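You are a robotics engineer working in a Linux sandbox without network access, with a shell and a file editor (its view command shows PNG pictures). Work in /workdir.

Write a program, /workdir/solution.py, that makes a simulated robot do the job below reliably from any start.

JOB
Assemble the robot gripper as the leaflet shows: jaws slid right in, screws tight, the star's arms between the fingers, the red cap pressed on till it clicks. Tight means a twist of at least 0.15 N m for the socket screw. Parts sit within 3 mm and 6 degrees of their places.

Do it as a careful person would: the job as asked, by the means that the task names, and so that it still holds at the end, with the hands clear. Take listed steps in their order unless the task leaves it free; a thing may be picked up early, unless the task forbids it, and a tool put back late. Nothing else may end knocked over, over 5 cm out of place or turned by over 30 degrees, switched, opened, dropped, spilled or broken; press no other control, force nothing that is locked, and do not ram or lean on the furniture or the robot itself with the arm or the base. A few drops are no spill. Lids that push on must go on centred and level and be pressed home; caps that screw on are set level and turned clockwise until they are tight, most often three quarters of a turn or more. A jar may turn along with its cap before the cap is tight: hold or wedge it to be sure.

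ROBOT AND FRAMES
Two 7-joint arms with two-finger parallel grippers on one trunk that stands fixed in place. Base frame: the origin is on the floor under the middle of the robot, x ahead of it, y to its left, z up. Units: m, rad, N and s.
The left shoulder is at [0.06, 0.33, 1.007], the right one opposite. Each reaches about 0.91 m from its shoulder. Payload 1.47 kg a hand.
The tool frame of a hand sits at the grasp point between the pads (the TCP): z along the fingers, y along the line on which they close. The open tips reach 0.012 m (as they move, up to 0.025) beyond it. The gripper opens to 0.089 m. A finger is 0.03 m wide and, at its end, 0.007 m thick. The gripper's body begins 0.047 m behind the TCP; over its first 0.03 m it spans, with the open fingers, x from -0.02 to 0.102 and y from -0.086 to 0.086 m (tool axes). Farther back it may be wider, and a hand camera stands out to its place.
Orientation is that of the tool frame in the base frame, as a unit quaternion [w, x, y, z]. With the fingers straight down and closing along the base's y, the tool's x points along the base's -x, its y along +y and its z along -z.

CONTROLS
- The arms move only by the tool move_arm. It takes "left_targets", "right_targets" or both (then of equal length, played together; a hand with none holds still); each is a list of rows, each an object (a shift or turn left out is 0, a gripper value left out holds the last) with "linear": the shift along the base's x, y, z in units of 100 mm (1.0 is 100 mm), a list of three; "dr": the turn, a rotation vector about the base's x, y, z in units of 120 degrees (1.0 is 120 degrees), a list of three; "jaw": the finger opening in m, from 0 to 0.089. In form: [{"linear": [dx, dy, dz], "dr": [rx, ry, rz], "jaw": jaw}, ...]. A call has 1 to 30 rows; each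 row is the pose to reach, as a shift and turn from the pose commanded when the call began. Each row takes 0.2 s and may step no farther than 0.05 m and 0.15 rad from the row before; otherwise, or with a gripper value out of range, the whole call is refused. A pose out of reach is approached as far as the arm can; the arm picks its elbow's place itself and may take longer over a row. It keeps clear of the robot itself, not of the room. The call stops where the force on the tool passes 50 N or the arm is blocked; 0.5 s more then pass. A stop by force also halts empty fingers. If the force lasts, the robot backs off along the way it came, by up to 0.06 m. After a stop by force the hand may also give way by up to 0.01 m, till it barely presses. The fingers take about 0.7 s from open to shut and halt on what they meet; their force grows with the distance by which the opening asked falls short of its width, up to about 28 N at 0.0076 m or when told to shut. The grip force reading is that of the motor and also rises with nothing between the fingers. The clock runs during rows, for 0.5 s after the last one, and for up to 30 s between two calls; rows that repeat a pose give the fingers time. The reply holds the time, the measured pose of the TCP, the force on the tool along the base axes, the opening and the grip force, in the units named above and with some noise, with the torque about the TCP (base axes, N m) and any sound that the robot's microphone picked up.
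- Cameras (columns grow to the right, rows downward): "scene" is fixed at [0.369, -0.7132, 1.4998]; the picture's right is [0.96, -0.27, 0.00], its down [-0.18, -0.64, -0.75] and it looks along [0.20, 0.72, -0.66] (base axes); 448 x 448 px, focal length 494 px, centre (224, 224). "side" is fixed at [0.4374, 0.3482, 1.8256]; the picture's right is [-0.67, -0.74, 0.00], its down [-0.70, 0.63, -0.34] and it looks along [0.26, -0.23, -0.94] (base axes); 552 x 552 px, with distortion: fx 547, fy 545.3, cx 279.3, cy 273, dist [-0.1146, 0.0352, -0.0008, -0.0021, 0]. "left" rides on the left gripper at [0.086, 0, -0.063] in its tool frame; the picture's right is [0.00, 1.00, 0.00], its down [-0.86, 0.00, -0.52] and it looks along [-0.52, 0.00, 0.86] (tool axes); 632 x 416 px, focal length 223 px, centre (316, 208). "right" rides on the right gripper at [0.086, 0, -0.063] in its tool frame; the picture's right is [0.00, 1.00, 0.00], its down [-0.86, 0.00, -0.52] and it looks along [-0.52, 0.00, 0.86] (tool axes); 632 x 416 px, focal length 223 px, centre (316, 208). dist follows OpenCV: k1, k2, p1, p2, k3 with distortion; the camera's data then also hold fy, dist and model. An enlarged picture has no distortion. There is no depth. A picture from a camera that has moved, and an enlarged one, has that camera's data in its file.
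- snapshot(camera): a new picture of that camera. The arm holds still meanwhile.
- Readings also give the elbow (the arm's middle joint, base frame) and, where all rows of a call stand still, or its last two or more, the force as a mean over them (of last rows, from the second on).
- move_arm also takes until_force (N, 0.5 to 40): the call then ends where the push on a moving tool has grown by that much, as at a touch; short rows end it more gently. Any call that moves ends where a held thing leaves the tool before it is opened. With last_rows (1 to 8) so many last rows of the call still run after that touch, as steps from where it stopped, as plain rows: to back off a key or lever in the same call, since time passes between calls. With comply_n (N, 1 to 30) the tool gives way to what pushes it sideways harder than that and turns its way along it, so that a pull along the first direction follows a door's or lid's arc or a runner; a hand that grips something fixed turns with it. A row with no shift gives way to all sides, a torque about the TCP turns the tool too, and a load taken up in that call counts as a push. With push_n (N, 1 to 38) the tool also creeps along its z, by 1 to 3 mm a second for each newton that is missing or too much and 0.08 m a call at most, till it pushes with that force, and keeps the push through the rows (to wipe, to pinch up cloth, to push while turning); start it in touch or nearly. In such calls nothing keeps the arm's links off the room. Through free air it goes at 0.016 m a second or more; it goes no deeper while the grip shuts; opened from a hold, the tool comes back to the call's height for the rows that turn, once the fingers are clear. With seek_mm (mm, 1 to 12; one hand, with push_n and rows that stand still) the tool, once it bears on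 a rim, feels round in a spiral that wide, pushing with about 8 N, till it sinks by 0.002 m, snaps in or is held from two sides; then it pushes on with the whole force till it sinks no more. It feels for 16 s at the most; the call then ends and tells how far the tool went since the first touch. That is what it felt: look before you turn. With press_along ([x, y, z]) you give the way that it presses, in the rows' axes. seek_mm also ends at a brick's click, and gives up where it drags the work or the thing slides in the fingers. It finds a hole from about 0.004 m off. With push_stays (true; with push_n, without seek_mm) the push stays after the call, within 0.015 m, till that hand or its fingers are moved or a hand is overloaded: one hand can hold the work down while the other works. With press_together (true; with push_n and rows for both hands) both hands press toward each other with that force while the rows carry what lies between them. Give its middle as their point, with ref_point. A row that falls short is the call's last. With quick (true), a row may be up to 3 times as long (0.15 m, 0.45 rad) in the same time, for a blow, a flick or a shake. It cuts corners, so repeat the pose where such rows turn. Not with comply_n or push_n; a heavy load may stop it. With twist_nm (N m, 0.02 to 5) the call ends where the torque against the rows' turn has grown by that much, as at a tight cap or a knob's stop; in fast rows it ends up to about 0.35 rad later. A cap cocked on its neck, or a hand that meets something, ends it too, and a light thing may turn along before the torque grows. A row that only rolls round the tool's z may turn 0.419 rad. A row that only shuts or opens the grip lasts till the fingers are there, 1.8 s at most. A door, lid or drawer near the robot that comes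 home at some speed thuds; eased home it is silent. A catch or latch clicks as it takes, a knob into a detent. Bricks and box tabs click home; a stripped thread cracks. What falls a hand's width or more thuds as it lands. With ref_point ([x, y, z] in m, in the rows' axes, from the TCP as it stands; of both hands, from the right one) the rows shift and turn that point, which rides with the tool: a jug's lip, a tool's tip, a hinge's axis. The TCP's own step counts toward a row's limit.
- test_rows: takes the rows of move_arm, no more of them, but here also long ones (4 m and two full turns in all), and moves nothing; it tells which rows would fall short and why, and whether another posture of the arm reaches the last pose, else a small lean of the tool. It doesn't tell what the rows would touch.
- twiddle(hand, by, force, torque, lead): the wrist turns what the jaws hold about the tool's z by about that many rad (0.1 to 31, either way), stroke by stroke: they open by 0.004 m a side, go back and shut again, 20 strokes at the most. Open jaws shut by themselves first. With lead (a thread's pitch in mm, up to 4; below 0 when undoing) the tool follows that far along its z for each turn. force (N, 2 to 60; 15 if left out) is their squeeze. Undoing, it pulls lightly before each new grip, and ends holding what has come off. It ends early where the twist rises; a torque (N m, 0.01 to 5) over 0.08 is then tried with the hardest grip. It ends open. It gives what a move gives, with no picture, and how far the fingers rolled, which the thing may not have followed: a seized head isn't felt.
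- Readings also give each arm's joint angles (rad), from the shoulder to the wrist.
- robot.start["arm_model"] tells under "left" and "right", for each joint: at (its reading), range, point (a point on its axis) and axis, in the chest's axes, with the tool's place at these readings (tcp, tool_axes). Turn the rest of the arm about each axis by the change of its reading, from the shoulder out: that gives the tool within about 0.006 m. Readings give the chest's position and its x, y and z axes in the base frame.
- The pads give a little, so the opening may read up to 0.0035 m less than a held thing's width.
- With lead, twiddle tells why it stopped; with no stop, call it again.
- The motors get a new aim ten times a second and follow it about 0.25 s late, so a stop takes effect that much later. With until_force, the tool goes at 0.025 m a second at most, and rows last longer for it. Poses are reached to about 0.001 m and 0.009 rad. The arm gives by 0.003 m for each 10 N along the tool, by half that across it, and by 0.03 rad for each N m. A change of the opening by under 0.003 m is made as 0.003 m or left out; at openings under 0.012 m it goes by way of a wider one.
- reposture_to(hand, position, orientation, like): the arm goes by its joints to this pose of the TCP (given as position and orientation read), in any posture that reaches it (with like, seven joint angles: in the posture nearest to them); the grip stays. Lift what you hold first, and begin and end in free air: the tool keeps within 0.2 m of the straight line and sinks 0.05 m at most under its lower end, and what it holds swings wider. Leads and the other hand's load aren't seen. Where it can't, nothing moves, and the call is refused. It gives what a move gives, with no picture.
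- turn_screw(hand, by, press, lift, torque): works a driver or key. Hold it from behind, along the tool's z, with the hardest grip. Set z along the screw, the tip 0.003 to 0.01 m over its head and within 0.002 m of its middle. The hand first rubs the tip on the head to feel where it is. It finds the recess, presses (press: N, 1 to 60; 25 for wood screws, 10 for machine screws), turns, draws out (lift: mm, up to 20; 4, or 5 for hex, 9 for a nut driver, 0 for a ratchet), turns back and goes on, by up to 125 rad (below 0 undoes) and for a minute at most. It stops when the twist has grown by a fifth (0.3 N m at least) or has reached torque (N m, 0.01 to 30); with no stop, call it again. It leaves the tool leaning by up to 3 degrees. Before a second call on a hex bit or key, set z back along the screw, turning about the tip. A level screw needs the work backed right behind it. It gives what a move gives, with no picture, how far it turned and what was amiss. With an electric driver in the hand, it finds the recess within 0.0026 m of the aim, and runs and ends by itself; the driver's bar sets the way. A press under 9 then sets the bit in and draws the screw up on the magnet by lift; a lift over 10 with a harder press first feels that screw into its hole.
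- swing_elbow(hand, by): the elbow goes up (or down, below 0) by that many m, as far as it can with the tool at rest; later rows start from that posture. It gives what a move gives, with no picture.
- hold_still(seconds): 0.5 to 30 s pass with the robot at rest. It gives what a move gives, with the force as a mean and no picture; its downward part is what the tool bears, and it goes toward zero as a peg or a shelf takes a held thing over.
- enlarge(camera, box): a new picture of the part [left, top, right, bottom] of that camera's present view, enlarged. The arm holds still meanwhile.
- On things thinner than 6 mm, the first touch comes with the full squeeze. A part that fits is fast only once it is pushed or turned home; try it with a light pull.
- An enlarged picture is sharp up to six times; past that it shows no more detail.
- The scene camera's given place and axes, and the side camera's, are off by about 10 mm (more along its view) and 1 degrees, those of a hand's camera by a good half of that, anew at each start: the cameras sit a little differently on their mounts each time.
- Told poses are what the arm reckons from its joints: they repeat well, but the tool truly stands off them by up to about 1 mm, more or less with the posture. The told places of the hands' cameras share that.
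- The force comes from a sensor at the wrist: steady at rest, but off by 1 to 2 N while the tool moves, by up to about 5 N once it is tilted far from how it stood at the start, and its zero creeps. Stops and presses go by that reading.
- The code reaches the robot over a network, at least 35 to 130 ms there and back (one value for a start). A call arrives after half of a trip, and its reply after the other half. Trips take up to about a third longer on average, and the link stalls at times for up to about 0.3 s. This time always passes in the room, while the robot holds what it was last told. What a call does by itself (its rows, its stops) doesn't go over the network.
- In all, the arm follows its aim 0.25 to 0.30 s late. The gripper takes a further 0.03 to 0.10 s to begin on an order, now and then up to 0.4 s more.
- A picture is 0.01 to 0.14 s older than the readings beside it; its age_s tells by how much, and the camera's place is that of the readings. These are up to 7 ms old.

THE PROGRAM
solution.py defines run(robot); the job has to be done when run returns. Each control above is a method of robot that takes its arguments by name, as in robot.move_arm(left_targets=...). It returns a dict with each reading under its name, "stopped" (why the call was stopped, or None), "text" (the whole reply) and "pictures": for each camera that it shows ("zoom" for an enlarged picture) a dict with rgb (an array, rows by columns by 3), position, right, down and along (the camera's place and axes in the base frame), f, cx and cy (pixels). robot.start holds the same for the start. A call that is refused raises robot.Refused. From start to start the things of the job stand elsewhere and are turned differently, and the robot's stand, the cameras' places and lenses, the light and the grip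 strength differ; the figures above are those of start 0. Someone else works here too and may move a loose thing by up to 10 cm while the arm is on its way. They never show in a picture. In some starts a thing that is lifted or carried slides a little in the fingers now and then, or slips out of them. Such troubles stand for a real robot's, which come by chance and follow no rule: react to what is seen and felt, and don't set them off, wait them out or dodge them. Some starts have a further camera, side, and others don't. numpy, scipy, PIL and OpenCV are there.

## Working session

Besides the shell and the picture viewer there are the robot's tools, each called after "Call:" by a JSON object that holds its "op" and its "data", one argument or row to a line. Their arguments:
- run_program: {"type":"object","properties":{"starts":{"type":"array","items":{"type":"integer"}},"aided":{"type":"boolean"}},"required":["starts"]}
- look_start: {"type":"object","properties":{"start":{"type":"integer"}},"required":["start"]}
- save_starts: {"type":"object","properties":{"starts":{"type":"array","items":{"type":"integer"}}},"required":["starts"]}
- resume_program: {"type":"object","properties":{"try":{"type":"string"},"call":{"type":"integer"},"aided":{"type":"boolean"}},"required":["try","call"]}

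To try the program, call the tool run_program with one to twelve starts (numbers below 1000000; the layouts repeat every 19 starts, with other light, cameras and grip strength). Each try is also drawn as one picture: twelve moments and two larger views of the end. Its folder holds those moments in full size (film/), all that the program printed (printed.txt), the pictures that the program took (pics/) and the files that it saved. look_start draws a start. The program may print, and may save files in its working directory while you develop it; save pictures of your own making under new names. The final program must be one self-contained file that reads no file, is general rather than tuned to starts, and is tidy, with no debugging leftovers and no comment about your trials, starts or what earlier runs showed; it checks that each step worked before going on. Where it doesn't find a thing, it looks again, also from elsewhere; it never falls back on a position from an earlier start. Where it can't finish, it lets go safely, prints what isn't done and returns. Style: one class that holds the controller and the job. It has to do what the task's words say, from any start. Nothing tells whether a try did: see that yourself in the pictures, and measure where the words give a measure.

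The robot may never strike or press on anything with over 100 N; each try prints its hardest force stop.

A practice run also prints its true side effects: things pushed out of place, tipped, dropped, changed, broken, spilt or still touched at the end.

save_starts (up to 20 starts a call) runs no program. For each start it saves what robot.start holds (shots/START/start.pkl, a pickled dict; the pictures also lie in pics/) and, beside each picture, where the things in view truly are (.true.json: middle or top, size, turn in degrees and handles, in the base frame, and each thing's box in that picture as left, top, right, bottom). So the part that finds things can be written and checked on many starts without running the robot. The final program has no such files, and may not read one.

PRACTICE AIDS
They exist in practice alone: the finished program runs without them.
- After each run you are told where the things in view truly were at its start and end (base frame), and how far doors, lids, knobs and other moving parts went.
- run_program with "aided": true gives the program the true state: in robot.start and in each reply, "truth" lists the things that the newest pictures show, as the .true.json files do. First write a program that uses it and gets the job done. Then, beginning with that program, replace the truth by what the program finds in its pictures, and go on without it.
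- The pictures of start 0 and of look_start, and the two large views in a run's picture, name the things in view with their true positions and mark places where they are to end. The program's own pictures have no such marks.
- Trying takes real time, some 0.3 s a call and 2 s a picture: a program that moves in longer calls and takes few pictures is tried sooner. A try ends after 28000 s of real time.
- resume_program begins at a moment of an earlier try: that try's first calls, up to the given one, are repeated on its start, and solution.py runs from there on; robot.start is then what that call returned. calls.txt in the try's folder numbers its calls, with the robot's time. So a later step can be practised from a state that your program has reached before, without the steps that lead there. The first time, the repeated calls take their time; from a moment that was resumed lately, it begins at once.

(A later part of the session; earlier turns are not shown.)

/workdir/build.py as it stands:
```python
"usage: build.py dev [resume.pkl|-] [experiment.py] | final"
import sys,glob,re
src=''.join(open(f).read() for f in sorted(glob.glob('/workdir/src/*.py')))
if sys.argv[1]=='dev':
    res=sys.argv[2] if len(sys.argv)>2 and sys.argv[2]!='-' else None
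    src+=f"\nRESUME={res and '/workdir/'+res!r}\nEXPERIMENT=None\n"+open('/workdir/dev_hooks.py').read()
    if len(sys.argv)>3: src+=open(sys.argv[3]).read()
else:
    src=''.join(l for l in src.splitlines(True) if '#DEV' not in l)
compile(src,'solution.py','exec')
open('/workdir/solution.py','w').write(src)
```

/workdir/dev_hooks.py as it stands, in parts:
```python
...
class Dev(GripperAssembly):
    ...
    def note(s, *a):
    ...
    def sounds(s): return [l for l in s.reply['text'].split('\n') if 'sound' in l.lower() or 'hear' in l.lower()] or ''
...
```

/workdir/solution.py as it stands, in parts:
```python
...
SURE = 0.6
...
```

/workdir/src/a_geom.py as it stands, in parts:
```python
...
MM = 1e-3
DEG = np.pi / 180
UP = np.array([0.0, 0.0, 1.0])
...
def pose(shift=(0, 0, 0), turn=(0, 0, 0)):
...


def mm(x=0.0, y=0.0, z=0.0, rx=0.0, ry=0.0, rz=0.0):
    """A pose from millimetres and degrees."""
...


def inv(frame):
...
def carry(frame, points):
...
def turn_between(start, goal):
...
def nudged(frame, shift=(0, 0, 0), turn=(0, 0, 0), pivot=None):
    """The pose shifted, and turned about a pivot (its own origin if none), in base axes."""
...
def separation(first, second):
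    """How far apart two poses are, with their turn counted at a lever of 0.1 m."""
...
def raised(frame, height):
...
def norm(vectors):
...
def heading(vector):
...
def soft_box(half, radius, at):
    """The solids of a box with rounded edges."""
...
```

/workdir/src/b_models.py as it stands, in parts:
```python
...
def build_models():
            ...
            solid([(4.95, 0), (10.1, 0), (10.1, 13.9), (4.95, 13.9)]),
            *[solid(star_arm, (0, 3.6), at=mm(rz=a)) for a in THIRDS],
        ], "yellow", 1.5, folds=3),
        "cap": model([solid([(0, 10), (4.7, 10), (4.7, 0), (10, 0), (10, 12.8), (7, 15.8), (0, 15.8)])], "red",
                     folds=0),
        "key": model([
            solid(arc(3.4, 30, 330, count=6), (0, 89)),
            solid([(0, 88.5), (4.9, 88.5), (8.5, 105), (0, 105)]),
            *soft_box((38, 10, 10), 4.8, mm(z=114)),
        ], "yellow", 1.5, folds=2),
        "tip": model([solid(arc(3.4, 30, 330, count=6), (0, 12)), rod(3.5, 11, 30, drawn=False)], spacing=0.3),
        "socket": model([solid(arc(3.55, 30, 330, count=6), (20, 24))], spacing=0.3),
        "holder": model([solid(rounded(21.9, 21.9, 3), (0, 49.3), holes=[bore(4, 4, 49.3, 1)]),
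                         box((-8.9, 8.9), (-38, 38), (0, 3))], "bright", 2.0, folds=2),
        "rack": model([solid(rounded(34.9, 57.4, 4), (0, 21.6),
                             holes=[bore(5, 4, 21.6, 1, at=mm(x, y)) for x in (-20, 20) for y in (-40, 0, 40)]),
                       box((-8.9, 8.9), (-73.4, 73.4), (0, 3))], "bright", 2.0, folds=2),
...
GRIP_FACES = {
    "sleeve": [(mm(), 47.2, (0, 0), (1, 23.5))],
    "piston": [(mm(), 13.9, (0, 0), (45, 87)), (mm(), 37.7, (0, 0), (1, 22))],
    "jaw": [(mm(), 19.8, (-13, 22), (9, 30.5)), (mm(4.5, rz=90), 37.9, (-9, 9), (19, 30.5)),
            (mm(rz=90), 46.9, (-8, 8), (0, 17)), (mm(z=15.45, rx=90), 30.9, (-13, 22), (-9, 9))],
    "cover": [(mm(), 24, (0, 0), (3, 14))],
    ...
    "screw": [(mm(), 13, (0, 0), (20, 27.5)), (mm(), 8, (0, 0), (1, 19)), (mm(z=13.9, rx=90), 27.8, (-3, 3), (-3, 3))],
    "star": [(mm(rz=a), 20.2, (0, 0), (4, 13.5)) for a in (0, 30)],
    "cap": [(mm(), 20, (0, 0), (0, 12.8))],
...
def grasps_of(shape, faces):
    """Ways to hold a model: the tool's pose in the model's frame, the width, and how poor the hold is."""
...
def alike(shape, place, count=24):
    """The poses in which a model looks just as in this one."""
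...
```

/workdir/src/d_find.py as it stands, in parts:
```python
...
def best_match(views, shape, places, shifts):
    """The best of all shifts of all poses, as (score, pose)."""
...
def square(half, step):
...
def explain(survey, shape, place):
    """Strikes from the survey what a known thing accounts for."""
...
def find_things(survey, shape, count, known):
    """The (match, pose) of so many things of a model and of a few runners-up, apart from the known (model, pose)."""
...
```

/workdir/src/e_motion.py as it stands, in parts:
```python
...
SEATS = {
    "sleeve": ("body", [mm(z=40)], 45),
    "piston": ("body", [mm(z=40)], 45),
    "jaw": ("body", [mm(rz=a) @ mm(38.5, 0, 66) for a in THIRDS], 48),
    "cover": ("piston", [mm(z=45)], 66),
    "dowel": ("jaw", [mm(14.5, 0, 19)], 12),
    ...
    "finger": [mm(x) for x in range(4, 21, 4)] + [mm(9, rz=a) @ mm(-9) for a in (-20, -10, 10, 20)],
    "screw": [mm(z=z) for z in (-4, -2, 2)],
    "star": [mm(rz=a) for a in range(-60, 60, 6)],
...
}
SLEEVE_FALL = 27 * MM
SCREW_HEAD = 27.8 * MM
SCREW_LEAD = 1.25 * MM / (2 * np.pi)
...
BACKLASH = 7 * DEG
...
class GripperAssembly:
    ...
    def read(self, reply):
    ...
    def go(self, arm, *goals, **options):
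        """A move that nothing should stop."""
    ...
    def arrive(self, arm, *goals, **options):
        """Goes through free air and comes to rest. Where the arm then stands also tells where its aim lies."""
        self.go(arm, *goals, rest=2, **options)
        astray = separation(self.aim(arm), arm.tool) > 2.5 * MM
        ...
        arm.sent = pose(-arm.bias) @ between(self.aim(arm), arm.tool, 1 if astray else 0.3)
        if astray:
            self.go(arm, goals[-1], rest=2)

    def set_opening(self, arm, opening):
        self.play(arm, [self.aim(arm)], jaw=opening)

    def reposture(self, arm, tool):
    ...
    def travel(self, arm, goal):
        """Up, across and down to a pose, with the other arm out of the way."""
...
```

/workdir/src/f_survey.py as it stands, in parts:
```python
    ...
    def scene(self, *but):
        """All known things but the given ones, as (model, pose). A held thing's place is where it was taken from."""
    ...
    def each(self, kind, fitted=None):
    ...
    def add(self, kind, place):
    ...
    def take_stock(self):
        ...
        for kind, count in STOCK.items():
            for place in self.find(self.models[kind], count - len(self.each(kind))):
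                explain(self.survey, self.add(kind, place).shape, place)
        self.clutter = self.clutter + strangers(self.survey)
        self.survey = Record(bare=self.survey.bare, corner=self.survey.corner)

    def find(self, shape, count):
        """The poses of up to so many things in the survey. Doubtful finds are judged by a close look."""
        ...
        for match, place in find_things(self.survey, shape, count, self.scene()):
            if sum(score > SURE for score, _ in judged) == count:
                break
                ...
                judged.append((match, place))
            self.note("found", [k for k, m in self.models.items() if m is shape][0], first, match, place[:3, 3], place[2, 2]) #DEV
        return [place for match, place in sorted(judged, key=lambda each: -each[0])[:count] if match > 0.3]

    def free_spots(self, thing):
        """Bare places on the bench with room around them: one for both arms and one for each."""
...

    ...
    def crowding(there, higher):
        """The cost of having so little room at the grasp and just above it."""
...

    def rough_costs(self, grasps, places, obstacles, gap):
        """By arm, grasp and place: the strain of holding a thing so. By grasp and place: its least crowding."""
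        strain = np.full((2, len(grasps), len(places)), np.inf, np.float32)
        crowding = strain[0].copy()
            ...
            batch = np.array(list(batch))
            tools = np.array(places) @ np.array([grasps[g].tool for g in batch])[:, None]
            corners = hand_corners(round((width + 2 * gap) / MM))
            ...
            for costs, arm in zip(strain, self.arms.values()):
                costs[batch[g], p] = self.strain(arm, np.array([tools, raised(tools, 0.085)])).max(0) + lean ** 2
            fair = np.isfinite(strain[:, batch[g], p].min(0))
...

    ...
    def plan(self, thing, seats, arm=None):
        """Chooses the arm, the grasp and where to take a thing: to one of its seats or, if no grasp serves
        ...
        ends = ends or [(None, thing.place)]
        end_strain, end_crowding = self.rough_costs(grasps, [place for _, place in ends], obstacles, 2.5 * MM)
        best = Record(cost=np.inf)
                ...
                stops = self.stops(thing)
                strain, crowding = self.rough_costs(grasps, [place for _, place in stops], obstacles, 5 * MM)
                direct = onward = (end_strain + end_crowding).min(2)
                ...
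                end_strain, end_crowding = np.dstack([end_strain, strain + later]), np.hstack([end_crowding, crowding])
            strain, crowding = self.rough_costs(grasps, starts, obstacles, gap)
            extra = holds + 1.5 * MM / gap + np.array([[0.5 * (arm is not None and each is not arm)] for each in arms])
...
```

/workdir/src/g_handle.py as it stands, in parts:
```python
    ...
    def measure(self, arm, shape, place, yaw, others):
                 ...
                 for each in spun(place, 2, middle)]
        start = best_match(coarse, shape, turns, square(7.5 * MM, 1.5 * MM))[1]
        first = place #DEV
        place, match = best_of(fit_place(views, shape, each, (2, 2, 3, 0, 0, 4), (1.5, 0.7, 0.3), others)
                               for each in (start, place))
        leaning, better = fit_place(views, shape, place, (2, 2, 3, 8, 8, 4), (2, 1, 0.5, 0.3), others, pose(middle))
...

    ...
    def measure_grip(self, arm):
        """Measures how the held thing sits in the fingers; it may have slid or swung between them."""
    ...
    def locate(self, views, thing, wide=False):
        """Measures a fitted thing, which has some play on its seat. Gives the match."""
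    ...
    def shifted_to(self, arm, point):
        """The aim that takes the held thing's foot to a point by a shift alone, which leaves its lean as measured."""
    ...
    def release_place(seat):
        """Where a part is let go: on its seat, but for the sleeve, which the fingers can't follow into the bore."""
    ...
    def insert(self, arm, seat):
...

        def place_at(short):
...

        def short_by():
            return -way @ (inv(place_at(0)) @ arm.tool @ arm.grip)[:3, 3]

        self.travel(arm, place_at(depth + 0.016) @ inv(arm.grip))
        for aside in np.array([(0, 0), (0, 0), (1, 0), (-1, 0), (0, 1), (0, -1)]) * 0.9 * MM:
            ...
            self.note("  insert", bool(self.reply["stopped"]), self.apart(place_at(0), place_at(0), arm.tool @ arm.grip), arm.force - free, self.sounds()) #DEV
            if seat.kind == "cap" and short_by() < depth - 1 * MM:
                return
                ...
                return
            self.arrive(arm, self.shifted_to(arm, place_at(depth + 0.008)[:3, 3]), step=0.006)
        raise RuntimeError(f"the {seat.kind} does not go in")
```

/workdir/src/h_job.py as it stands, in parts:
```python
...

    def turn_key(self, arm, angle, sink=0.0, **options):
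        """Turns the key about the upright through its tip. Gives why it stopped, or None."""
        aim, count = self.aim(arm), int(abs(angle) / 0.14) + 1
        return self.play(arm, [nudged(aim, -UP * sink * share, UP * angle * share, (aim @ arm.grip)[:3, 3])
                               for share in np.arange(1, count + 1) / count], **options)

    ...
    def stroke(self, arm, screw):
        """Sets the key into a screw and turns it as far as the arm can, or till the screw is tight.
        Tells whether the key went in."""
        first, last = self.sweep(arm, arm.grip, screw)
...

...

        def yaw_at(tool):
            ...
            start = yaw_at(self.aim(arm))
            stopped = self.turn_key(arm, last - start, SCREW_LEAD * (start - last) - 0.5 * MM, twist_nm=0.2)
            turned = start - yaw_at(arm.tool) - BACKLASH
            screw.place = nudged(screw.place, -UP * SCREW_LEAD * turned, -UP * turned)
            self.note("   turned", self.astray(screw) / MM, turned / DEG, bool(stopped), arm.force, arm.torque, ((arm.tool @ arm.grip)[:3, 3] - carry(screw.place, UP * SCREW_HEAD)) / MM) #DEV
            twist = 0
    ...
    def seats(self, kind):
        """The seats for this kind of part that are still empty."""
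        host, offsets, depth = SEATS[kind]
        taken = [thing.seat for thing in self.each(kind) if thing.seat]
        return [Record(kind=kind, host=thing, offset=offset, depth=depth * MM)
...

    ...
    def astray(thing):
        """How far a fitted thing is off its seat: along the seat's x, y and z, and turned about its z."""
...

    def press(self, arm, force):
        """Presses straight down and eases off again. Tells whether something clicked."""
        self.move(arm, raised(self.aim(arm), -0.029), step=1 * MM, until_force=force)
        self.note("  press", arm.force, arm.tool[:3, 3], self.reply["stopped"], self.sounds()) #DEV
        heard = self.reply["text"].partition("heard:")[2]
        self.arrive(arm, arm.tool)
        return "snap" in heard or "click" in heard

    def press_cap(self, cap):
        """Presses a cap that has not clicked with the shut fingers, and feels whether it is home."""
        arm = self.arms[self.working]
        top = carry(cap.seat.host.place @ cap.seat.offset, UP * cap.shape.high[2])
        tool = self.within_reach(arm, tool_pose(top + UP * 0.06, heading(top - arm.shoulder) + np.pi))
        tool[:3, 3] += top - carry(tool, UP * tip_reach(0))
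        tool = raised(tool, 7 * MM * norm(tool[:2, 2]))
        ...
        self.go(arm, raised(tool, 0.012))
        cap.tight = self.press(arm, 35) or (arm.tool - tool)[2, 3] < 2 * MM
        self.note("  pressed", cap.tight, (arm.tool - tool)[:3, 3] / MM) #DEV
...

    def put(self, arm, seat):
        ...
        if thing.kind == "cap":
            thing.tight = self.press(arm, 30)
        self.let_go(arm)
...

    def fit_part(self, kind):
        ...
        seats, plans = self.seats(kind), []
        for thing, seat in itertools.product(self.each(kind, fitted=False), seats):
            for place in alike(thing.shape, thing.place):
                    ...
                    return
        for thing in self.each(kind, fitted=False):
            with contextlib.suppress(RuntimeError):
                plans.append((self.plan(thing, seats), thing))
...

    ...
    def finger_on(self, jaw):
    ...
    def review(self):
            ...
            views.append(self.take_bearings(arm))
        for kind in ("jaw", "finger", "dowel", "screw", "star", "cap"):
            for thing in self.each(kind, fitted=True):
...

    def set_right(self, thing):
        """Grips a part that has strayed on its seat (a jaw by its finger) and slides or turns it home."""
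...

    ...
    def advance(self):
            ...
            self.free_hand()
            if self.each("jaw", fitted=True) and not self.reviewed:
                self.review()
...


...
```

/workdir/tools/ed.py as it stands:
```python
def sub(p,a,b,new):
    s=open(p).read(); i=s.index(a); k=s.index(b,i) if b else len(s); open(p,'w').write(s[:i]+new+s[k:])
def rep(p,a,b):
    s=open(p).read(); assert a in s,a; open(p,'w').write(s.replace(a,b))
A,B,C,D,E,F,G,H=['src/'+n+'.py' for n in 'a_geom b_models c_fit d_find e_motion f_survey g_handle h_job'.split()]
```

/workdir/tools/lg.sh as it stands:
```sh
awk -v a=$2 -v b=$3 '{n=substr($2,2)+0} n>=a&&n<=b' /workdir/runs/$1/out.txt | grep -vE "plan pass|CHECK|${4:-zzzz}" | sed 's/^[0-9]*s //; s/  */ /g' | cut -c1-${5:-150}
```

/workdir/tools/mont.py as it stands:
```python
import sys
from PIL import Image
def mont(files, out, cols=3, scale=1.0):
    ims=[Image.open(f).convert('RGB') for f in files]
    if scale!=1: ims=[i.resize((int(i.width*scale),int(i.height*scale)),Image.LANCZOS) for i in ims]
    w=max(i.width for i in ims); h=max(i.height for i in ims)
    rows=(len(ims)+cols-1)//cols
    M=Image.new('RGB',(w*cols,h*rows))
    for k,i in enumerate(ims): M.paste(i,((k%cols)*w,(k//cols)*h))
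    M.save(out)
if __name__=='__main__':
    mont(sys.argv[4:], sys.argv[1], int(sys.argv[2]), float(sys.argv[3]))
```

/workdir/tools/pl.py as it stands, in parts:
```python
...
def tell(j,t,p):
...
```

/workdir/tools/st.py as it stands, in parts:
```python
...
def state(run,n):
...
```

View /workdir/v/m.png

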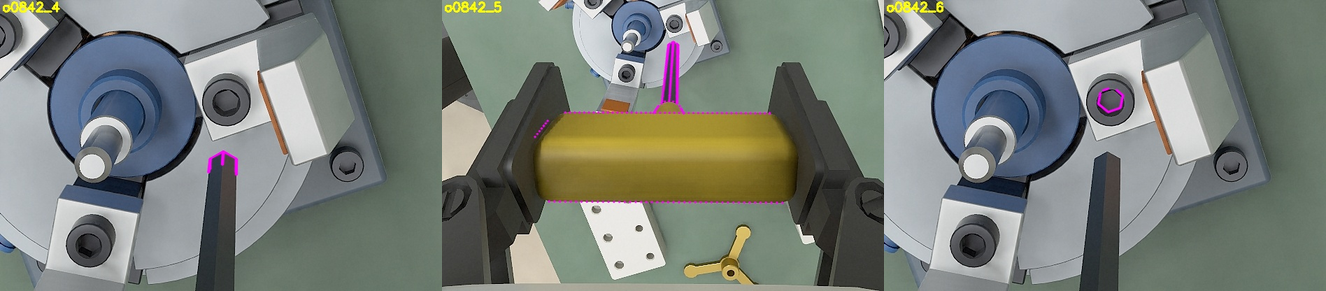

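```bash
cd /workdir && sh tools/lg.sh 022_start10 1009 1190 "found|bearings|locate screw|locate finger" 125; python3 tools/mont.py v/m.png 3 0.6 $(ls runs/022_start10/o10{17,23,25,69,7}*.jpg 2>/dev/null | head -6)
```

```text
#1009 locate jaw [0.9 0.2 0.0 0.0 0.0 -1.3] 0.46 
#1009 locate jaw [0.02 -0.02 0.00 0.00 0.00 0.05] 0.40 
#1009 locate jaw [-0.4 -0.4 0.0 0.0 0.0 1.2] 0.40 
#1009 FIT star [0.583 -0.547 0.741] 1.00
#1014 inspect star [-0.52 0.28 -0.34] 0.73 0.73 0.41
#1014 plan right 1.62 0.0080 0.95 0.0000 False
#1017 before [0.28 -0.28 0.06 0.00 -0.00 0.01] 0.62
#1019 closed 0.0221 0.0202 [-1.8 -1.8 -1.1] [0.19 0.06 -0.20 -0.11 0.00 -0.03]
#1023 grip [5.2 0.4 -3.4 -0.6 -30.4 0.8] 0.12 0.21 0.0215
#1023 SETBACK the star sits askew in the fingers 
#1025 grip [0.6 0.2 0.1 -0.6 1.1 0.7] 0.14 0.14 0.0215
#1035 locate jaw [0.06 -0.01 0.00 0.00 0.00 -0.49] 0.44 
#1035 locate jaw [-0.03 -0.04 0.00 0.00 0.00 0.03] 0.39 
#1035 locate jaw [-0.07 -0.09 0.00 0.00 0.00 0.45] 0.42 
#1061 FIT star [0.583 -0.548 0.741] 1.00
#1066 inspect star [-0.36 0.39 0.08] 0.72 0.72 0.48
#1066 plan right 1.61 0.0080 0.95 0.0000 False
#1069 before [0.52 -0.33 0.46 -0.00 0.00 -0.05] 0.64
#1071 closed 0.0221 0.0202 [-2.1 -1.2 -0.7] [-0.14 -0.31 -0.11 -0.01 -0.11 -0.02]
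#1073 SETBACK the star slipped out of the fingers 
#1079 locate jaw [0.01 0.04 0.00 0.00 0.00 0.07] 0.47 
#1079 locate jaw [0.00 -0.02 0.00 0.00 0.00 -0.24] 0.41 
#1079 locate jaw [0.01 -0.04 0.00 0.00 0.00 0.10] 0.41 
#1104 FIT star [0.583 -0.548 0.741] 1.00
#1109 inspect star [-0.13 0.35 0.19] 0.72 0.72 0.49
#1109 plan right 1.61 0.0080 0.95 0.0000 False
#1112 before [0.41 -0.22 0.33 0.00 0.00 -0.03] 0.64
#1114 closed 0.0221 0.0202 [-1.7 -1.4 -0.3] [-0.23 0.36 -0.15 -0.23 0.02 0.18]
#1118 grip [-0.30 0.24 -0.01 -0.09 -0.36 -0.05] 0.65 0.65 0.0221
#1119 locate piston [-0.14 -0.01 0.04 -0.00 -0.39 -0.00] 0.45 
#1121 insert False [0.13 -0.11 0.74 -0.04 -0.05 -0.08] [-0.7 -0.4 3.7] 
#1124 locate star [-0.22 -0.29 0.42 -0.00 -0.00 -0.03] 0.73 
#1124 FIT cap [0.569 -0.282 0.740] 1.00
#1128 inspect cap [-0.01 -0.38 0.20] 0.77 0.77 0.20
#1128 plan right 1.57 0.0100 0.65 0.0000 False
#1131 before [-0.30 -0.43 0.09 -0.00 0.00 -0.00] 0.79
#1133 closed 0.0195 0.0200 [-1.8 -1.4 -0.7] [-0.43 0.17 0.21 0.02 -0.26 -0.08]
#1137 grip [-0.28 0.35 0.11 0.14 -0.26 0.01] 0.63 0.63 0.0195
#1138 locate piston [0.05 0.03 -0.02 0.02 0.05 -0.00] 0.49 
#1140 insert False [0.9 0.4 2.0 0.0 0.0 -0.0] [-2.0 -0.6 4.9] 
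#1141 press [-3.5 -1.8 0.2] [0.565 -0.148 0.908] stopped in row 29 (right hand): the force on the tool changed by as much as 
#1142 astray [4.6 1.4 0.6 0.4 -0.6 -0.0] [-9.0 -4.5 3.8] [0.2 0.3 0.1 1.9 -0.0 1.0 -0.1]
#1145 astray [2.5 1.1 -1.2 0.2 -0.6 -0.1] [-1.8 -1.5 -0.6] [0.2 0.2 0.1 1.8 -0.0 1.1 -0.1]
#1147 locate cap [0.07 -0.29 0.37 0.00 0.00 -0.00] 0.70 
#1153 locate jaw [0.47 0.03 0.00 0.00 0.00 0.24] 0.45 
#1153 locate jaw [0.08 -0.00 0.00 0.00 0.00 -0.06] 0.40 
#1153 locate jaw [3.7 0.5 0.0 0.0 0.0 -1.1] 0.34 
#1153 locate star [0.27 -0.00 0.21 -0.00 0.00 -0.45] 0.74 
#1153 locate cap [0.15 0.12 0.87 0.00 -0.00 -0.00] 0.71 
#1153 MEND jaw [1.9 0.2 0.0 -25.9]
#1158 before [-0.14 0.04 -0.12 -0.02 -0.00 -0.16] 0.73
#1160 closed 0.0241 0.0238 [-1.2 -1.8 -0.6] [0.18 -0.00 0.32 0.13 -0.11 -0.06]
#1169 locate jaw [0.55 0.40 0.00 0.00 0.00 -0.17] 0.40 
#1169 locate jaw [0.06 -0.02 0.00 0.00 0.00 0.16] 0.36 
#1169 locate jaw [1.1 0.7 0.0 0.0 0.0 -1.2] 0.49 
#1169 locate star [0.04 -0.03 0.06 0.00 -0.00 0.02] 0.74 
#1169 locate cap [0.07 -0.00 0.13 0.00 -0.00 -0.00] 0.71 
#1169 MEND jaw [3.3 0.2 0.0 -23.2]
#1174 before [-0.04 -0.19 -0.19 0.00 -0.00 -0.11] 0.66
#1176 closed 0.0241 0.0238 [-1.3 -1.6 0.3] [-0.32 -0.63 -0.47 -0.34 0.00 0.02]
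#1185 locate jaw [0.01 0.01 0.00 0.00 0.00 -0.36] 0.41 
#1185 locate jaw [0.03 0.05 0.00 0.00 0.00 -0.04] 0.39 
#1185 locate jaw [-0.29 0.00 0.00 0.00 0.00 0.16] 0.36 
#1185 locate star [-0.00 0.00 0.03 -0.00 -0.00 -0.01] 0.73 
#1185 locate cap [0.00 0.01 0.02 0.00 0.00 -0.00] 0.70 
```

View /workdir/v/m.png

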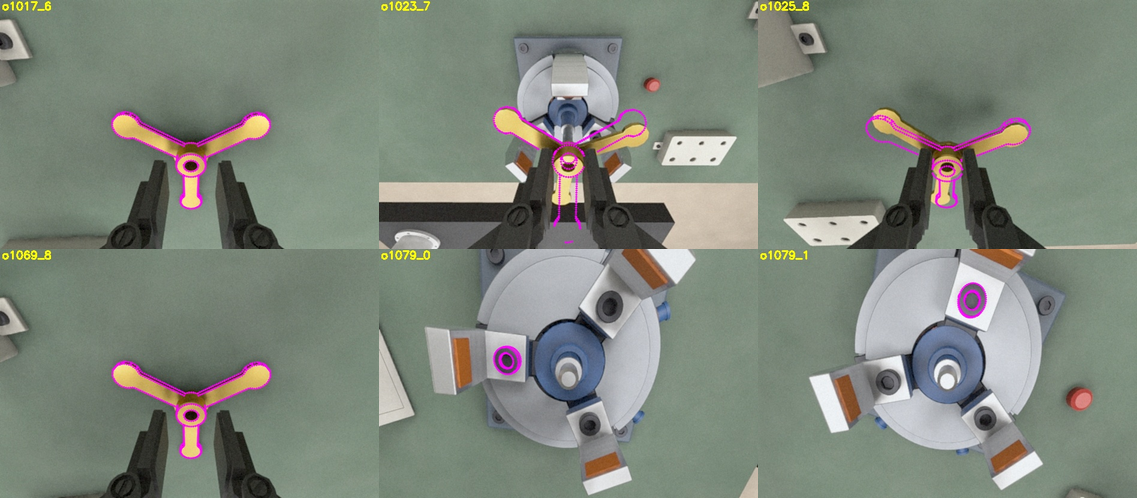

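```bash
cd /workdir && python3 - <<'EOF'
import glob,re,collections,numpy as np
F=collections.defaultdict(list)
for f in sorted(glob.glob('/workdir/runs/0[12]*/out.txt')):
    for l in open(f):
        m=re.search(r'closed ([\d.]+) ([\d.]+)',l)
        if m: F[m[2]].append(round(1000*(float(m[1])-float(m[2])),1))
for k in sorted(F): print(k,len(F[k]),sorted(F[k]) if len(F[k])<25 else np.quantile(F[k],[0,.05,.5,.95,1]).round(1))
EOF
sh tools/lg.sh 022_start10 280 500 "found|bearings|locate|before" 135 | head -60
```

```text
0.0100 20 [-0.4, -0.1, -0.1, -0.1, -0.1, -0.1, -0.1, -0.1, -0.1, -0.1, -0.1, -0.1, 0.1, 0.1, 0.1, 0.1, 0.1, 0.1, 0.1, 0.1]
0.0130 19 [-1.4, -0.2, -0.2, -0.2, -0.1, -0.1, -0.1, -0.1, -0.1, -0.1, 0.0, 0.0, 0.2, 0.2, 0.3, 0.3, 0.3, 0.3, 0.3]
0.0139 10 [-0.2, 0.0, 0.0, 0.0, 0.0, 0.0, 0.1, 0.1, 0.1, 0.1]
0.0177 1 [0.3]
0.0188 1 [1.3]
0.0198 31 [0.1 0.1 0.2 0.4 0.4]
0.0200 48 [-0.6 -0.6  0.2  0.2  0.2]
0.0202 8 [1.8, 1.8, 1.8, 1.8, 1.9, 1.9, 1.9, 1.9]
0.0238 48 [0.3 0.3 0.3 0.3 0.3]
0.0240 8 [-0.9, -0.5, -0.5, -0.2, -0.2, -0.1, -0.1, 0.1]
0.0379 1 [0.0]
0.0396 2 [-0.2, 0.1]
0.0472 14 [-0.8, -0.8, -0.8, -0.7, -0.7, -0.7, -0.5, -0.4, 0.0, 0.0, 0.1, 0.1, 0.1, 0.1]
0.0760 15 [-0.5, -0.5, -0.4, -0.4, -0.4, -0.4, -0.3, -0.3, -0.3, 0.0, 0.2, 0.2, 0.2, 0.2, 0.2]
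#280 SETBACK the finger slipped out of the fingers 
#317 inspect screw [-0.17 0.26 -0.98] 0.68 0.69 4.44
#321 inspect screw [0.07 0.30 -0.68] 0.74 0.74 0.85
#325 inspect screw [0.12 -0.21 -0.14] 0.61 0.62 3.00
#325 FIT finger [0.611 0.119 0.741] 1.00
#329 inspect finger [0.3 0.1 -1.0] 0.64 0.66 0.30
#329 plan right 0.96 0.0280 0.12 8.00 False
#334 closed 0.0241 0.0238 [-0.50 -0.90 -0.80] [0.06 -0.06 0.40 0.11 0.06 -0.22]
#338 grip [2.0 0.2 3.8 -0.1 2.4 0.0] 0.25 0.62 0.0241
#341 insert False [0.4 0.1 2.2 -0.0 0.3 -0.0] [-0.8 -0.4 5.9] 
#342 grip [0.03 0.07 0.00 0.05 -0.17 -0.02] 0.58 0.58 0.0241
#344 grip [-0.25 0.22 -0.07 -0.14 -0.29 0.01] 0.58 0.58 0.0241
#347 insert False [0.3 -0.0 2.5 -0.1 -0.0 0.3] [-0.1 -0.4 5.3] 
#348 grip [0.21 0.00 0.07 0.06 0.14 -0.03] 0.59 0.59 0.0241
#350 grip [-0.15 0.05 -0.05 -0.02 -0.01 0.00] 0.60 0.60 0.0241
#353 insert False [0.8 0.0 2.1 0.0 0.3 -0.1] [0.6 -0.8 5.3] 
#354 grip [-0.58 0.20 -0.17 -0.04 -0.12 -0.03] 0.59 0.59 0.0241
#356 grip [0.26 -0.22 0.09 0.15 0.02 -0.11] 0.61 0.61 0.0241
#359 insert False [0.2 0.1 2.3 0.1 -0.1 0.1] [-1.7 -1.1 5.5] 
#360 grip [-0.09 0.05 -0.03 -0.02 -0.41 -0.00] 0.59 0.59 0.0241
#362 grip [-0.34 0.06 -0.09 -0.11 -0.06 0.03] 0.60 0.60 0.0241
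#365 insert False [0.5 0.4 2.1 0.1 0.1 0.1] [-0.1 -1.2 5.6] 
#366 grip [0.38 -0.20 0.11 0.10 -0.12 -0.03] 0.62 0.62 0.0241
#368 grip [-0.18 0.40 -0.05 -0.31 -0.00 0.08] 0.62 0.62 0.0241
#371 insert False [0.3 -0.1 2.0 -0.0 0.3 0.0] [-1.6 -0.7 5.6] 
#374 FIT finger [0.522 0.114 0.764] -0.40
#379 inspect finger [0.23 -0.04 -0.52] 0.69 0.72 0.57
#379 plan left 4.54 0.0180 0.13 105.00 True
#384 closed 0.0241 0.0238 [0.20 0.00 0.00] [0.02 0.41 -0.37 -0.06 -0.09 0.02]
#388 grip [0.04 0.24 -0.31 0.00 -0.60 0.11] 0.70 0.70 0.0241
#392 FIT finger [0.472 0.058 0.764] -0.40
#397 inspect finger [-0.1 -1.2 -0.1] 0.67 0.68 0.31
#397 plan right 3.08 0.0180 0.13 75.00 False
#402 closed 0.0241 0.0238 [-1.5 -1.0 -0.7] [-0.13 0.48 -0.38 0.25 -0.12 -0.02]
#407 grip [-0.24 0.41 -0.13 0.14 -0.14 0.08] 0.62 0.62 0.0241
#410 insert False [-0.47 0.07 0.63 0.11 -0.02 -0.20] [-1.5 -0.3 4.3] 
#419 FIT screw [0.465 -0.435 0.744] 1.00
#423 inspect screw [0.12 0.06 -0.49] 0.75 0.76 0.47
#423 plan right 2.91 0.0080 1.37 0.0000 False
#428 closed 0.0129 0.0130 [-1.3 -1.0 -0.8] [-0.53 0.13 0.26 -0.00 0.00 -0.01]
#432 grip [-1.2 0.4 -0.3 -0.0 -1.9 -0.2] 0.68 0.68 0.0129
#435 insert False [-1.1 -0.0 0.4 0.3 -0.1 -0.3] [0.0 0.6 3.8] 
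#439 FIT screw [0.465 -0.396 0.744] 1.00
#443 inspect screw [0.00 -0.08 0.19] 0.70 0.71 2.30
#443 plan right 3.01 0.0080 1.37 0.0000 False
#448 closed 0.0129 0.0130 [-1.3 -1.2 -0.5] [-0.21 -0.27 0.51 -0.00 0.00 -0.06]
#452 grip [-0.8 -0.5 -0.3 -0.0 -1.8 0.3] 0.63 0.63 0.0129
#455 insert False [0.19 -0.23 0.48 -0.12 -0.15 0.12] [-2.0 -1.1 4.3] 
#459 SETBACK no screw is in sight and within reach 
#496 inspect screw [-0.2 0.1 -1.3] 0.61 0.61 5.40
#496 FIT screw [0.465 -0.355 0.743] 1.00
#500 inspect screw [-0.35 -0.02 0.30] 0.71 0.72 1.82
#500 plan right 3.11 0.0080 1.37 0.0000 False
```

```bash
cd /workdir && ls runs/022_start10/state_4* ; cat > /tmp/q.py <<'EOF'
__name__='x'
exec(open('tools/pl.py').read())
j=state('022_start10',459)
for t in j.things:
    if t.kind in('screw','finger','jaw','rack'): print(t.kind,t.fitted,t.place[:3,3],round(heading(t.place[:3,0])/DEG,1), j.astray(t)*(1000,1000,1000,57) if t.seat else '')
print([(carry(p,m.middle).round(3),m.high[2]) for m,p in j.clutter])
t=j.each('screw',fitted=False)[0]; G=grasps_of(t.shape,GRIP_FACES['screw']); ob=j.scene(t)
ends=[p for s in j.seats('screw') for p in alike(t.shape,j.release_place(s))]
es,ec=j.rough_costs(G,ends,ob,2.5*MM); ss,sc=j.rough_costs(G,alike(t.shape,t.place),ob,5*MM)
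print(np.isfinite(es+ec).any((0,2)).sum(),np.isfinite(ss+sc).any((0,2)).sum())
tell(j,t,j.plan(t,j.seats('screw')))
EOF
python3 /tmp/q.py; sh tools/lg.sh 022_start10 300 326 "bearings|locate|before" 135
```

```text
runs/022_start10/state_419.pkl
runs/022_start10/state_438.pkl
runs/022_start10/state_458.pkl
runs/022_start10/state_496.pkl
#311 found key 0.84 0.84 [0.665 -0.426 0.746] 1.00
#311 found star 0.93 0.93 [0.582 -0.547 0.741] 1.00
#311 found finger 0.86 0.86 [0.611 0.119 0.741] 1.00
#311 found finger 0.85 0.85 [0.522 0.114 0.764] -0.40
#311 found cap 1.00 1.00 [0.569 -0.283 0.741] 1.00
#317 inspect screw [-0.17 0.26 -0.98] 0.68 0.69 4.44
#317 found screw 0.59 0.68 [0.465 -0.396 0.744] 1.00
#321 inspect screw [0.07 0.30 -0.68] 0.74 0.74 0.85
#321 found screw 0.58 0.74 [0.465 -0.435 0.744] 1.00
#325 inspect screw [0.12 -0.21 -0.14] 0.61 0.62 3.00
#325 found screw 0.54 0.61 [0.465 -0.357 0.740] 1.00
#325 FIT finger [0.611 0.119 0.741] 1.00Traceback (most recent call last):
  File "/tmp/q.py", line 3, in <module>
    j=state('022_start10',459)
  File "<string>", line 4, in state
FileNotFoundError: [Errno 2] No such file or directory: 'runs/022_start10/state_459.pkl'
```

```bash
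cd /workdir && cat > /tmp/p8.py <<'EOF'
exec(open('tools/ed.py').read())
rep(B,"soft_box((38, 10, 10), 4.8","soft_box((38, 10.15, 10.15), 4.8")
rep(B,"(mm(rz=a), 20.2, (0, 0), (4, 13.5)) for a in (0, 30)]","(mm(), 21.5, (0, 0), (4, 13.5))]")
# planner: the way out of a seat has to be within reach too
rep(F,'''    def rough_costs(self, grasps, places, obstacles, gap):
        """By arm, grasp and place: the strain of holding a thing so. By grasp and place: its least crowding."""
''','''    def rough_costs(self, grasps, stops, obstacles, gap):
        """By arm, grasp and (seat, place): the strain of holding a thing so, there and on its way out.
        By grasp and place: the least crowding of the hand."""
        places = np.array([place for _, place in stops])
        ways = np.array([pose(place[:3, 0] * (seat.depth + HOVER) if seat and seat.kind == "jaw" else UP * 0.085)
                         for seat, place in stops])
''')
rep(F,"tools = np.array(places) @ np.array([grasps[g]","tools = places @ np.array([grasps[g]")
rep(F,"np.array([tools, raised(tools, 0.085)])","np.array([tools, ways[p] @ tools])")
rep(F,"self.rough_costs(grasps, [place for _, place in ends],","self.rough_costs(grasps, ends,")
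rep(F,"self.rough_costs(grasps, [place for _, place in stops],","self.rough_costs(grasps, stops,")
rep(F,"self.rough_costs(grasps, starts,","self.rough_costs(grasps, [(None, place) for place in starts],")
rep(E,"SLEEVE_FALL = 27 * MM\n","HOVER = 12 * MM\nSLEEVE_FALL = 27 * MM\nSCREW_CIRCLE = 33.5 * MM\n")
rep(E,'''            self.go(arm, goals[-1], rest=2)
''','''            self.go(arm, goals[-1], rest=2)
            if separation(goals[-1], arm.tool) > 0.03:
                arm.sent = pose(-arm.bias) @ arm.tool
                raise RuntimeError(f"the {arm.name} arm falls short of its goal")
''')
rep(G,"place_at(depth + 0.016) @ inv(arm.grip))","place_at(depth + HOVER) @ inv(arm.grip))")
sub(G,"        def short_by():","        self.travel(arm, place_at(",'''        def is_in():
            return norm((arm.tool @ arm.grip - place_at(0))[:3, 3]) < np.clip(0.4 * depth, 4.5 * MM, 6 * MM)

''')
sub(G,'''            if seat.kind == "cap" and short_by()''',"            self.arrive(arm, self.shifted_to(arm, place_at(depth + 0.008)",'''            if not is_in() and seat.kind != "key":
                with contextlib.suppress(RuntimeError):
                    self.measure_grip(arm)
            if is_in():
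                return
''')
rep(G,"        start = best_match(coarse, shape, turns, square(7.5 * MM, 1.5 * MM))[1]\n",'''        starts = [best_match(coarse, shape, turns, square(7.5 * MM, 1.5 * MM) + UP * height * MM)[1]
                  for height in (0, -3.5, 3.5)]
''')
rep(G,"for each in (start, place))","for each in (*starts, place))")
# stock: seats as candidates, adoption
sub(F,"            for place in self.find(self.models[kind]","        self.clutter = self.clutter + strangers",'''            for place in self.find(kind, count - len(self.each(kind))):
                explain(self.survey, self.models[kind], place)
                self.adopt(self.add(kind, place))
''')
sub(F,"    def find(self, shape, count):","            if sum(score > SURE",'''    def find(self, kind, count):
        """The poses of up to so many things in the survey or on their seats. A close look judges doubtful finds."""
        shape, judged = self.models[kind], []
        seated = [(0, seat.host.place @ seat.offset) for seat in self.seats(kind) if seat.host.fitted]
        for match, place in find_things(self.survey, shape, count, self.scene()) + seated:
''')
rep(F,"[k for k, m in self.models.items() if m is shape][0], first","kind, first")
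rep(F,'''    def free_spots(self, thing):''','''    def adopt(self, thing):
        """Counts a thing as fitted if it was found on one of its seats."""
        for seat, place in itertools.product(self.seats(thing.kind), alike(thing.shape, thing.place)):
            error = inv(seat.host.place @ seat.offset) @ place
            limits = (45 if thing.kind == "jaw" else 5, 5, 10 if thing.kind == "screw" else 5)
            if all(abs(error[:3, 3]) / MM < limits) and norm(turn_between(error, np.eye(4))) < 15 * DEG:
                thing.place, thing.seat, thing.fitted = place, seat, True
                return

    def free_spots(self, thing):''')
rep(H,"        host, offsets, depth = SEATS[kind]\n","        host, offsets, depth = SEATS.get(kind, (None, [], 0))\n")
sub(H,'''        for thing, seat in itertools.product(self.each(kind, fitted=False), seats):''','''        for thing in self.each(kind, fitted=False):
            with''','')
# strokes draw the jaw in
rep(H,"    def turn_key(self, arm, angle, sink=0.0, **options):","    def turn_key(self, arm, angle, shift=0 * UP, **options):")
rep(H,"nudged(aim, -UP * sink * share, UP * angle * share,","nudged(aim, shift * share, UP * angle * share,")
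sub(H,"            stopped = self.turn_key(arm, last - start","            self.note(\"   turned\"",'''            inward = (self.body.place - screw.place)[:3, 3] * (1, 1, 0)
            inward *= np.clip(norm(inward) - SCREW_CIRCLE, 0, 1.2 * MM) / norm(inward)
            sink = SCREW_LEAD * (start - last) - 0.5 * MM
            stopped = self.turn_key(arm, last - start, inward - UP * sink, twist_nm=0.2)
            turned = start - yaw_at(arm.tool) - BACKLASH
            screw.place = nudged(screw.place, inward / 2 - UP * SCREW_LEAD * turned, -UP * turned)
''')
rep(H,'''        """Sets the key into a screw and turns it as far as the arm can, or till the screw is tight.
        Tells whether''','''        """Sets the key into a screw and turns it as far as the arm can, or till the screw is tight; meanwhile it
        keeps the jaw from creeping out of its slot. Tells whether''')
sub(H,"    def press(self, arm, force):","    def press_cap(",'''    def press(self, arm, force):
        """Presses straight down in small steps till it clicks or the force is reached, and eases off again.
        The arm gives sideways under the load, which each step sets right. Tells whether it clicked."""
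        aim, tool, free = self.aim(arm), arm.tool, arm.force
        for _ in range(16):
            self.go(arm, pose((tool - arm.tool)[:3, 3] * (1.5, 1.5, 0) - UP * 3.5 * MM) @ self.aim(arm))
            self.note("  press", arm.force - free, (arm.tool - tool)[:3, 3] / MM, self.sounds()) #DEV
            clicked = any(word in self.reply["text"].partition("heard:")[2] for word in ("snap", "click"))
            if clicked or arm.force[2] - free[2] > force:
                break
        self.go(arm, raised(aim, (arm.tool - aim)[2, 3]), step=0.008)
        return clicked

''')
rep(H,"thing.tight = self.press(arm, 30)","thing.tight = self.press(arm, 26)")
rep(H,"cap.tight = self.press(arm, 35)","cap.tight = self.press(arm, 32)")
sub(H,'''        for kind in ("jaw", "finger", "dowel", "screw", "star", "cap"):''','''    def set_right(''','''        for kind in ("sleeve", "piston", "jaw", "cover", "finger", "dowel", "screw", "star", "cap"):
            for thing in self.each(kind, fitted=True):
                if not (thing.seat.host.fitted and self.is_there(views, thing)):
                    self.note("  LOST", kind) #DEV
                    thing.seat, thing.fitted, self.stock_known = None, False, False
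        self.reviewed = True

    def is_there(self, views, thing):
        """Measures a fitted part anew. One that the views hardly show counts as there if it is locked in."""
        host = thing.seat.host
        locked = {"sleeve": self.each("piston", fitted=True), "piston": self.each("jaw", fitted=True),
                  "cover": self.each("finger", fitted=True), "dowel": self.finger_on(host)}
        if locked.get(thing.kind):
            return True
        if thing.kind == "screw":
            thing.place[:2, 3] = (host.place @ thing.seat.offset)[:2, 3]
        match = self.locate(views, thing, wide=True)
        if thing.kind == "finger":
            slide = self.astray(thing)[0] / MM
            host.place = host.place @ mm(slide - np.clip(slide, -0.8, 0.8))
        return match > 0.28 or thing.tight or self.finger_on(thing) is not None

''')
rep(E,'"screw": [mm(z=z) for z in (-4, -2, 2)]','"screw": [mm(z=z) for z in (-4, -2, 2, 4)]')
rep(H,'if self.each("jaw", fitted=True) and not self.reviewed:','if self.each("sleeve", fitted=True) and not self.reviewed:')
EOF
python3 /tmp/p8.py; python3 build.py dev; python3 - <<'EOF'
__name__='x'
exec(open('/workdir/tools/pl.py').read())
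for run,n in (('022_start4',110),):
    j=state(run,n)
    for by in (0.05,0,-0.05):
        sh=pose((0,by-j.body.place[1,3],0))
        for t in j.things: t.place=sh@t.place
        t=j.each('jaw',fitted=False)[0]; S=j.seats('jaw')
        try: tell(j,t,j.plan(t,S[:1]))
        except RuntimeError as e: print(e)
EOF
```

```text
  plan pass 0.005 6990 56 2.8738879981451864
 -> left cost 2.9 hold 0.35 depth 6.5 width 20 gap 5.0 lean 22(cam 0.4) 22(cam 0.4) strain 0.19 0.21 crowd 0.09 1.43 to body [0. 0. 1.]
  plan pass 0.005 6990 36 3.9104698727591165
 -> left cost 3.9 hold 0.63 depth 6.5 width 20 gap 5.0 lean 30(cam -0.5) 30(cam -0.5) strain 0.04 0.62 crowd 0.09 1.67 to body [0. 0. 1.]
  plan pass 0.005 6990 49 2.8718455555849904
 -> right cost 2.9 hold 0.35 depth 6.5 width 20 gap 5.0 lean 22(cam 0.4) 22(cam 0.4) strain 0.19 0.21 crowd 0.09 1.43 to body [0. 0. 1.]
```

```bash
cd /workdir && ls && wc -l src/*.py && cat build.py && free -m
```

```text
base.py
build.py
cal0.pkl
dev_collect.py
dev_hooks.py
e1.py
fit0.pkl
pics
runs
shots
solution.py
src
start0
t1.py
t2.py
t3.py
t4.py
t5.py
t6.py
t7.py
tools
truth0.pkl
v
   335 src/a_geom.py
   196 src/b_models.py
   165 src/c_fit.py
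   312 src/d_find.py
   286 src/e_motion.py
   217 src/f_survey.py
   198 src/g_handle.py
   388 src/h_job.py
  2097 total
"usage: build.py dev [resume.pkl|-] [experiment.py] | final"
import sys,glob,re
src=''.join(open(f).read() for f in sorted(glob.glob('/workdir/src/*.py')))
if sys.argv[1]=='dev':
    res=sys.argv[2] if len(sys.argv)>2 and sys.argv[2]!='-' else None
    src+=f"\nRESUME={res and '/workdir/'+res!r}\nEXPERIMENT=None\n"+open('/workdir/dev_hooks.py').read()
    if len(sys.argv)>3: src+=open(sys.argv[3]).read()
else:
    src=''.join(l for l in src.splitlines(True) if '#DEV' not in l)
compile(src,'solution.py','exec')
open('/workdir/solution.py','w').write(src)
               total        used        free      shared  buff/cache   available
Mem:            3984         353        3296          13         566        3631
Swap:              0           0           0
```

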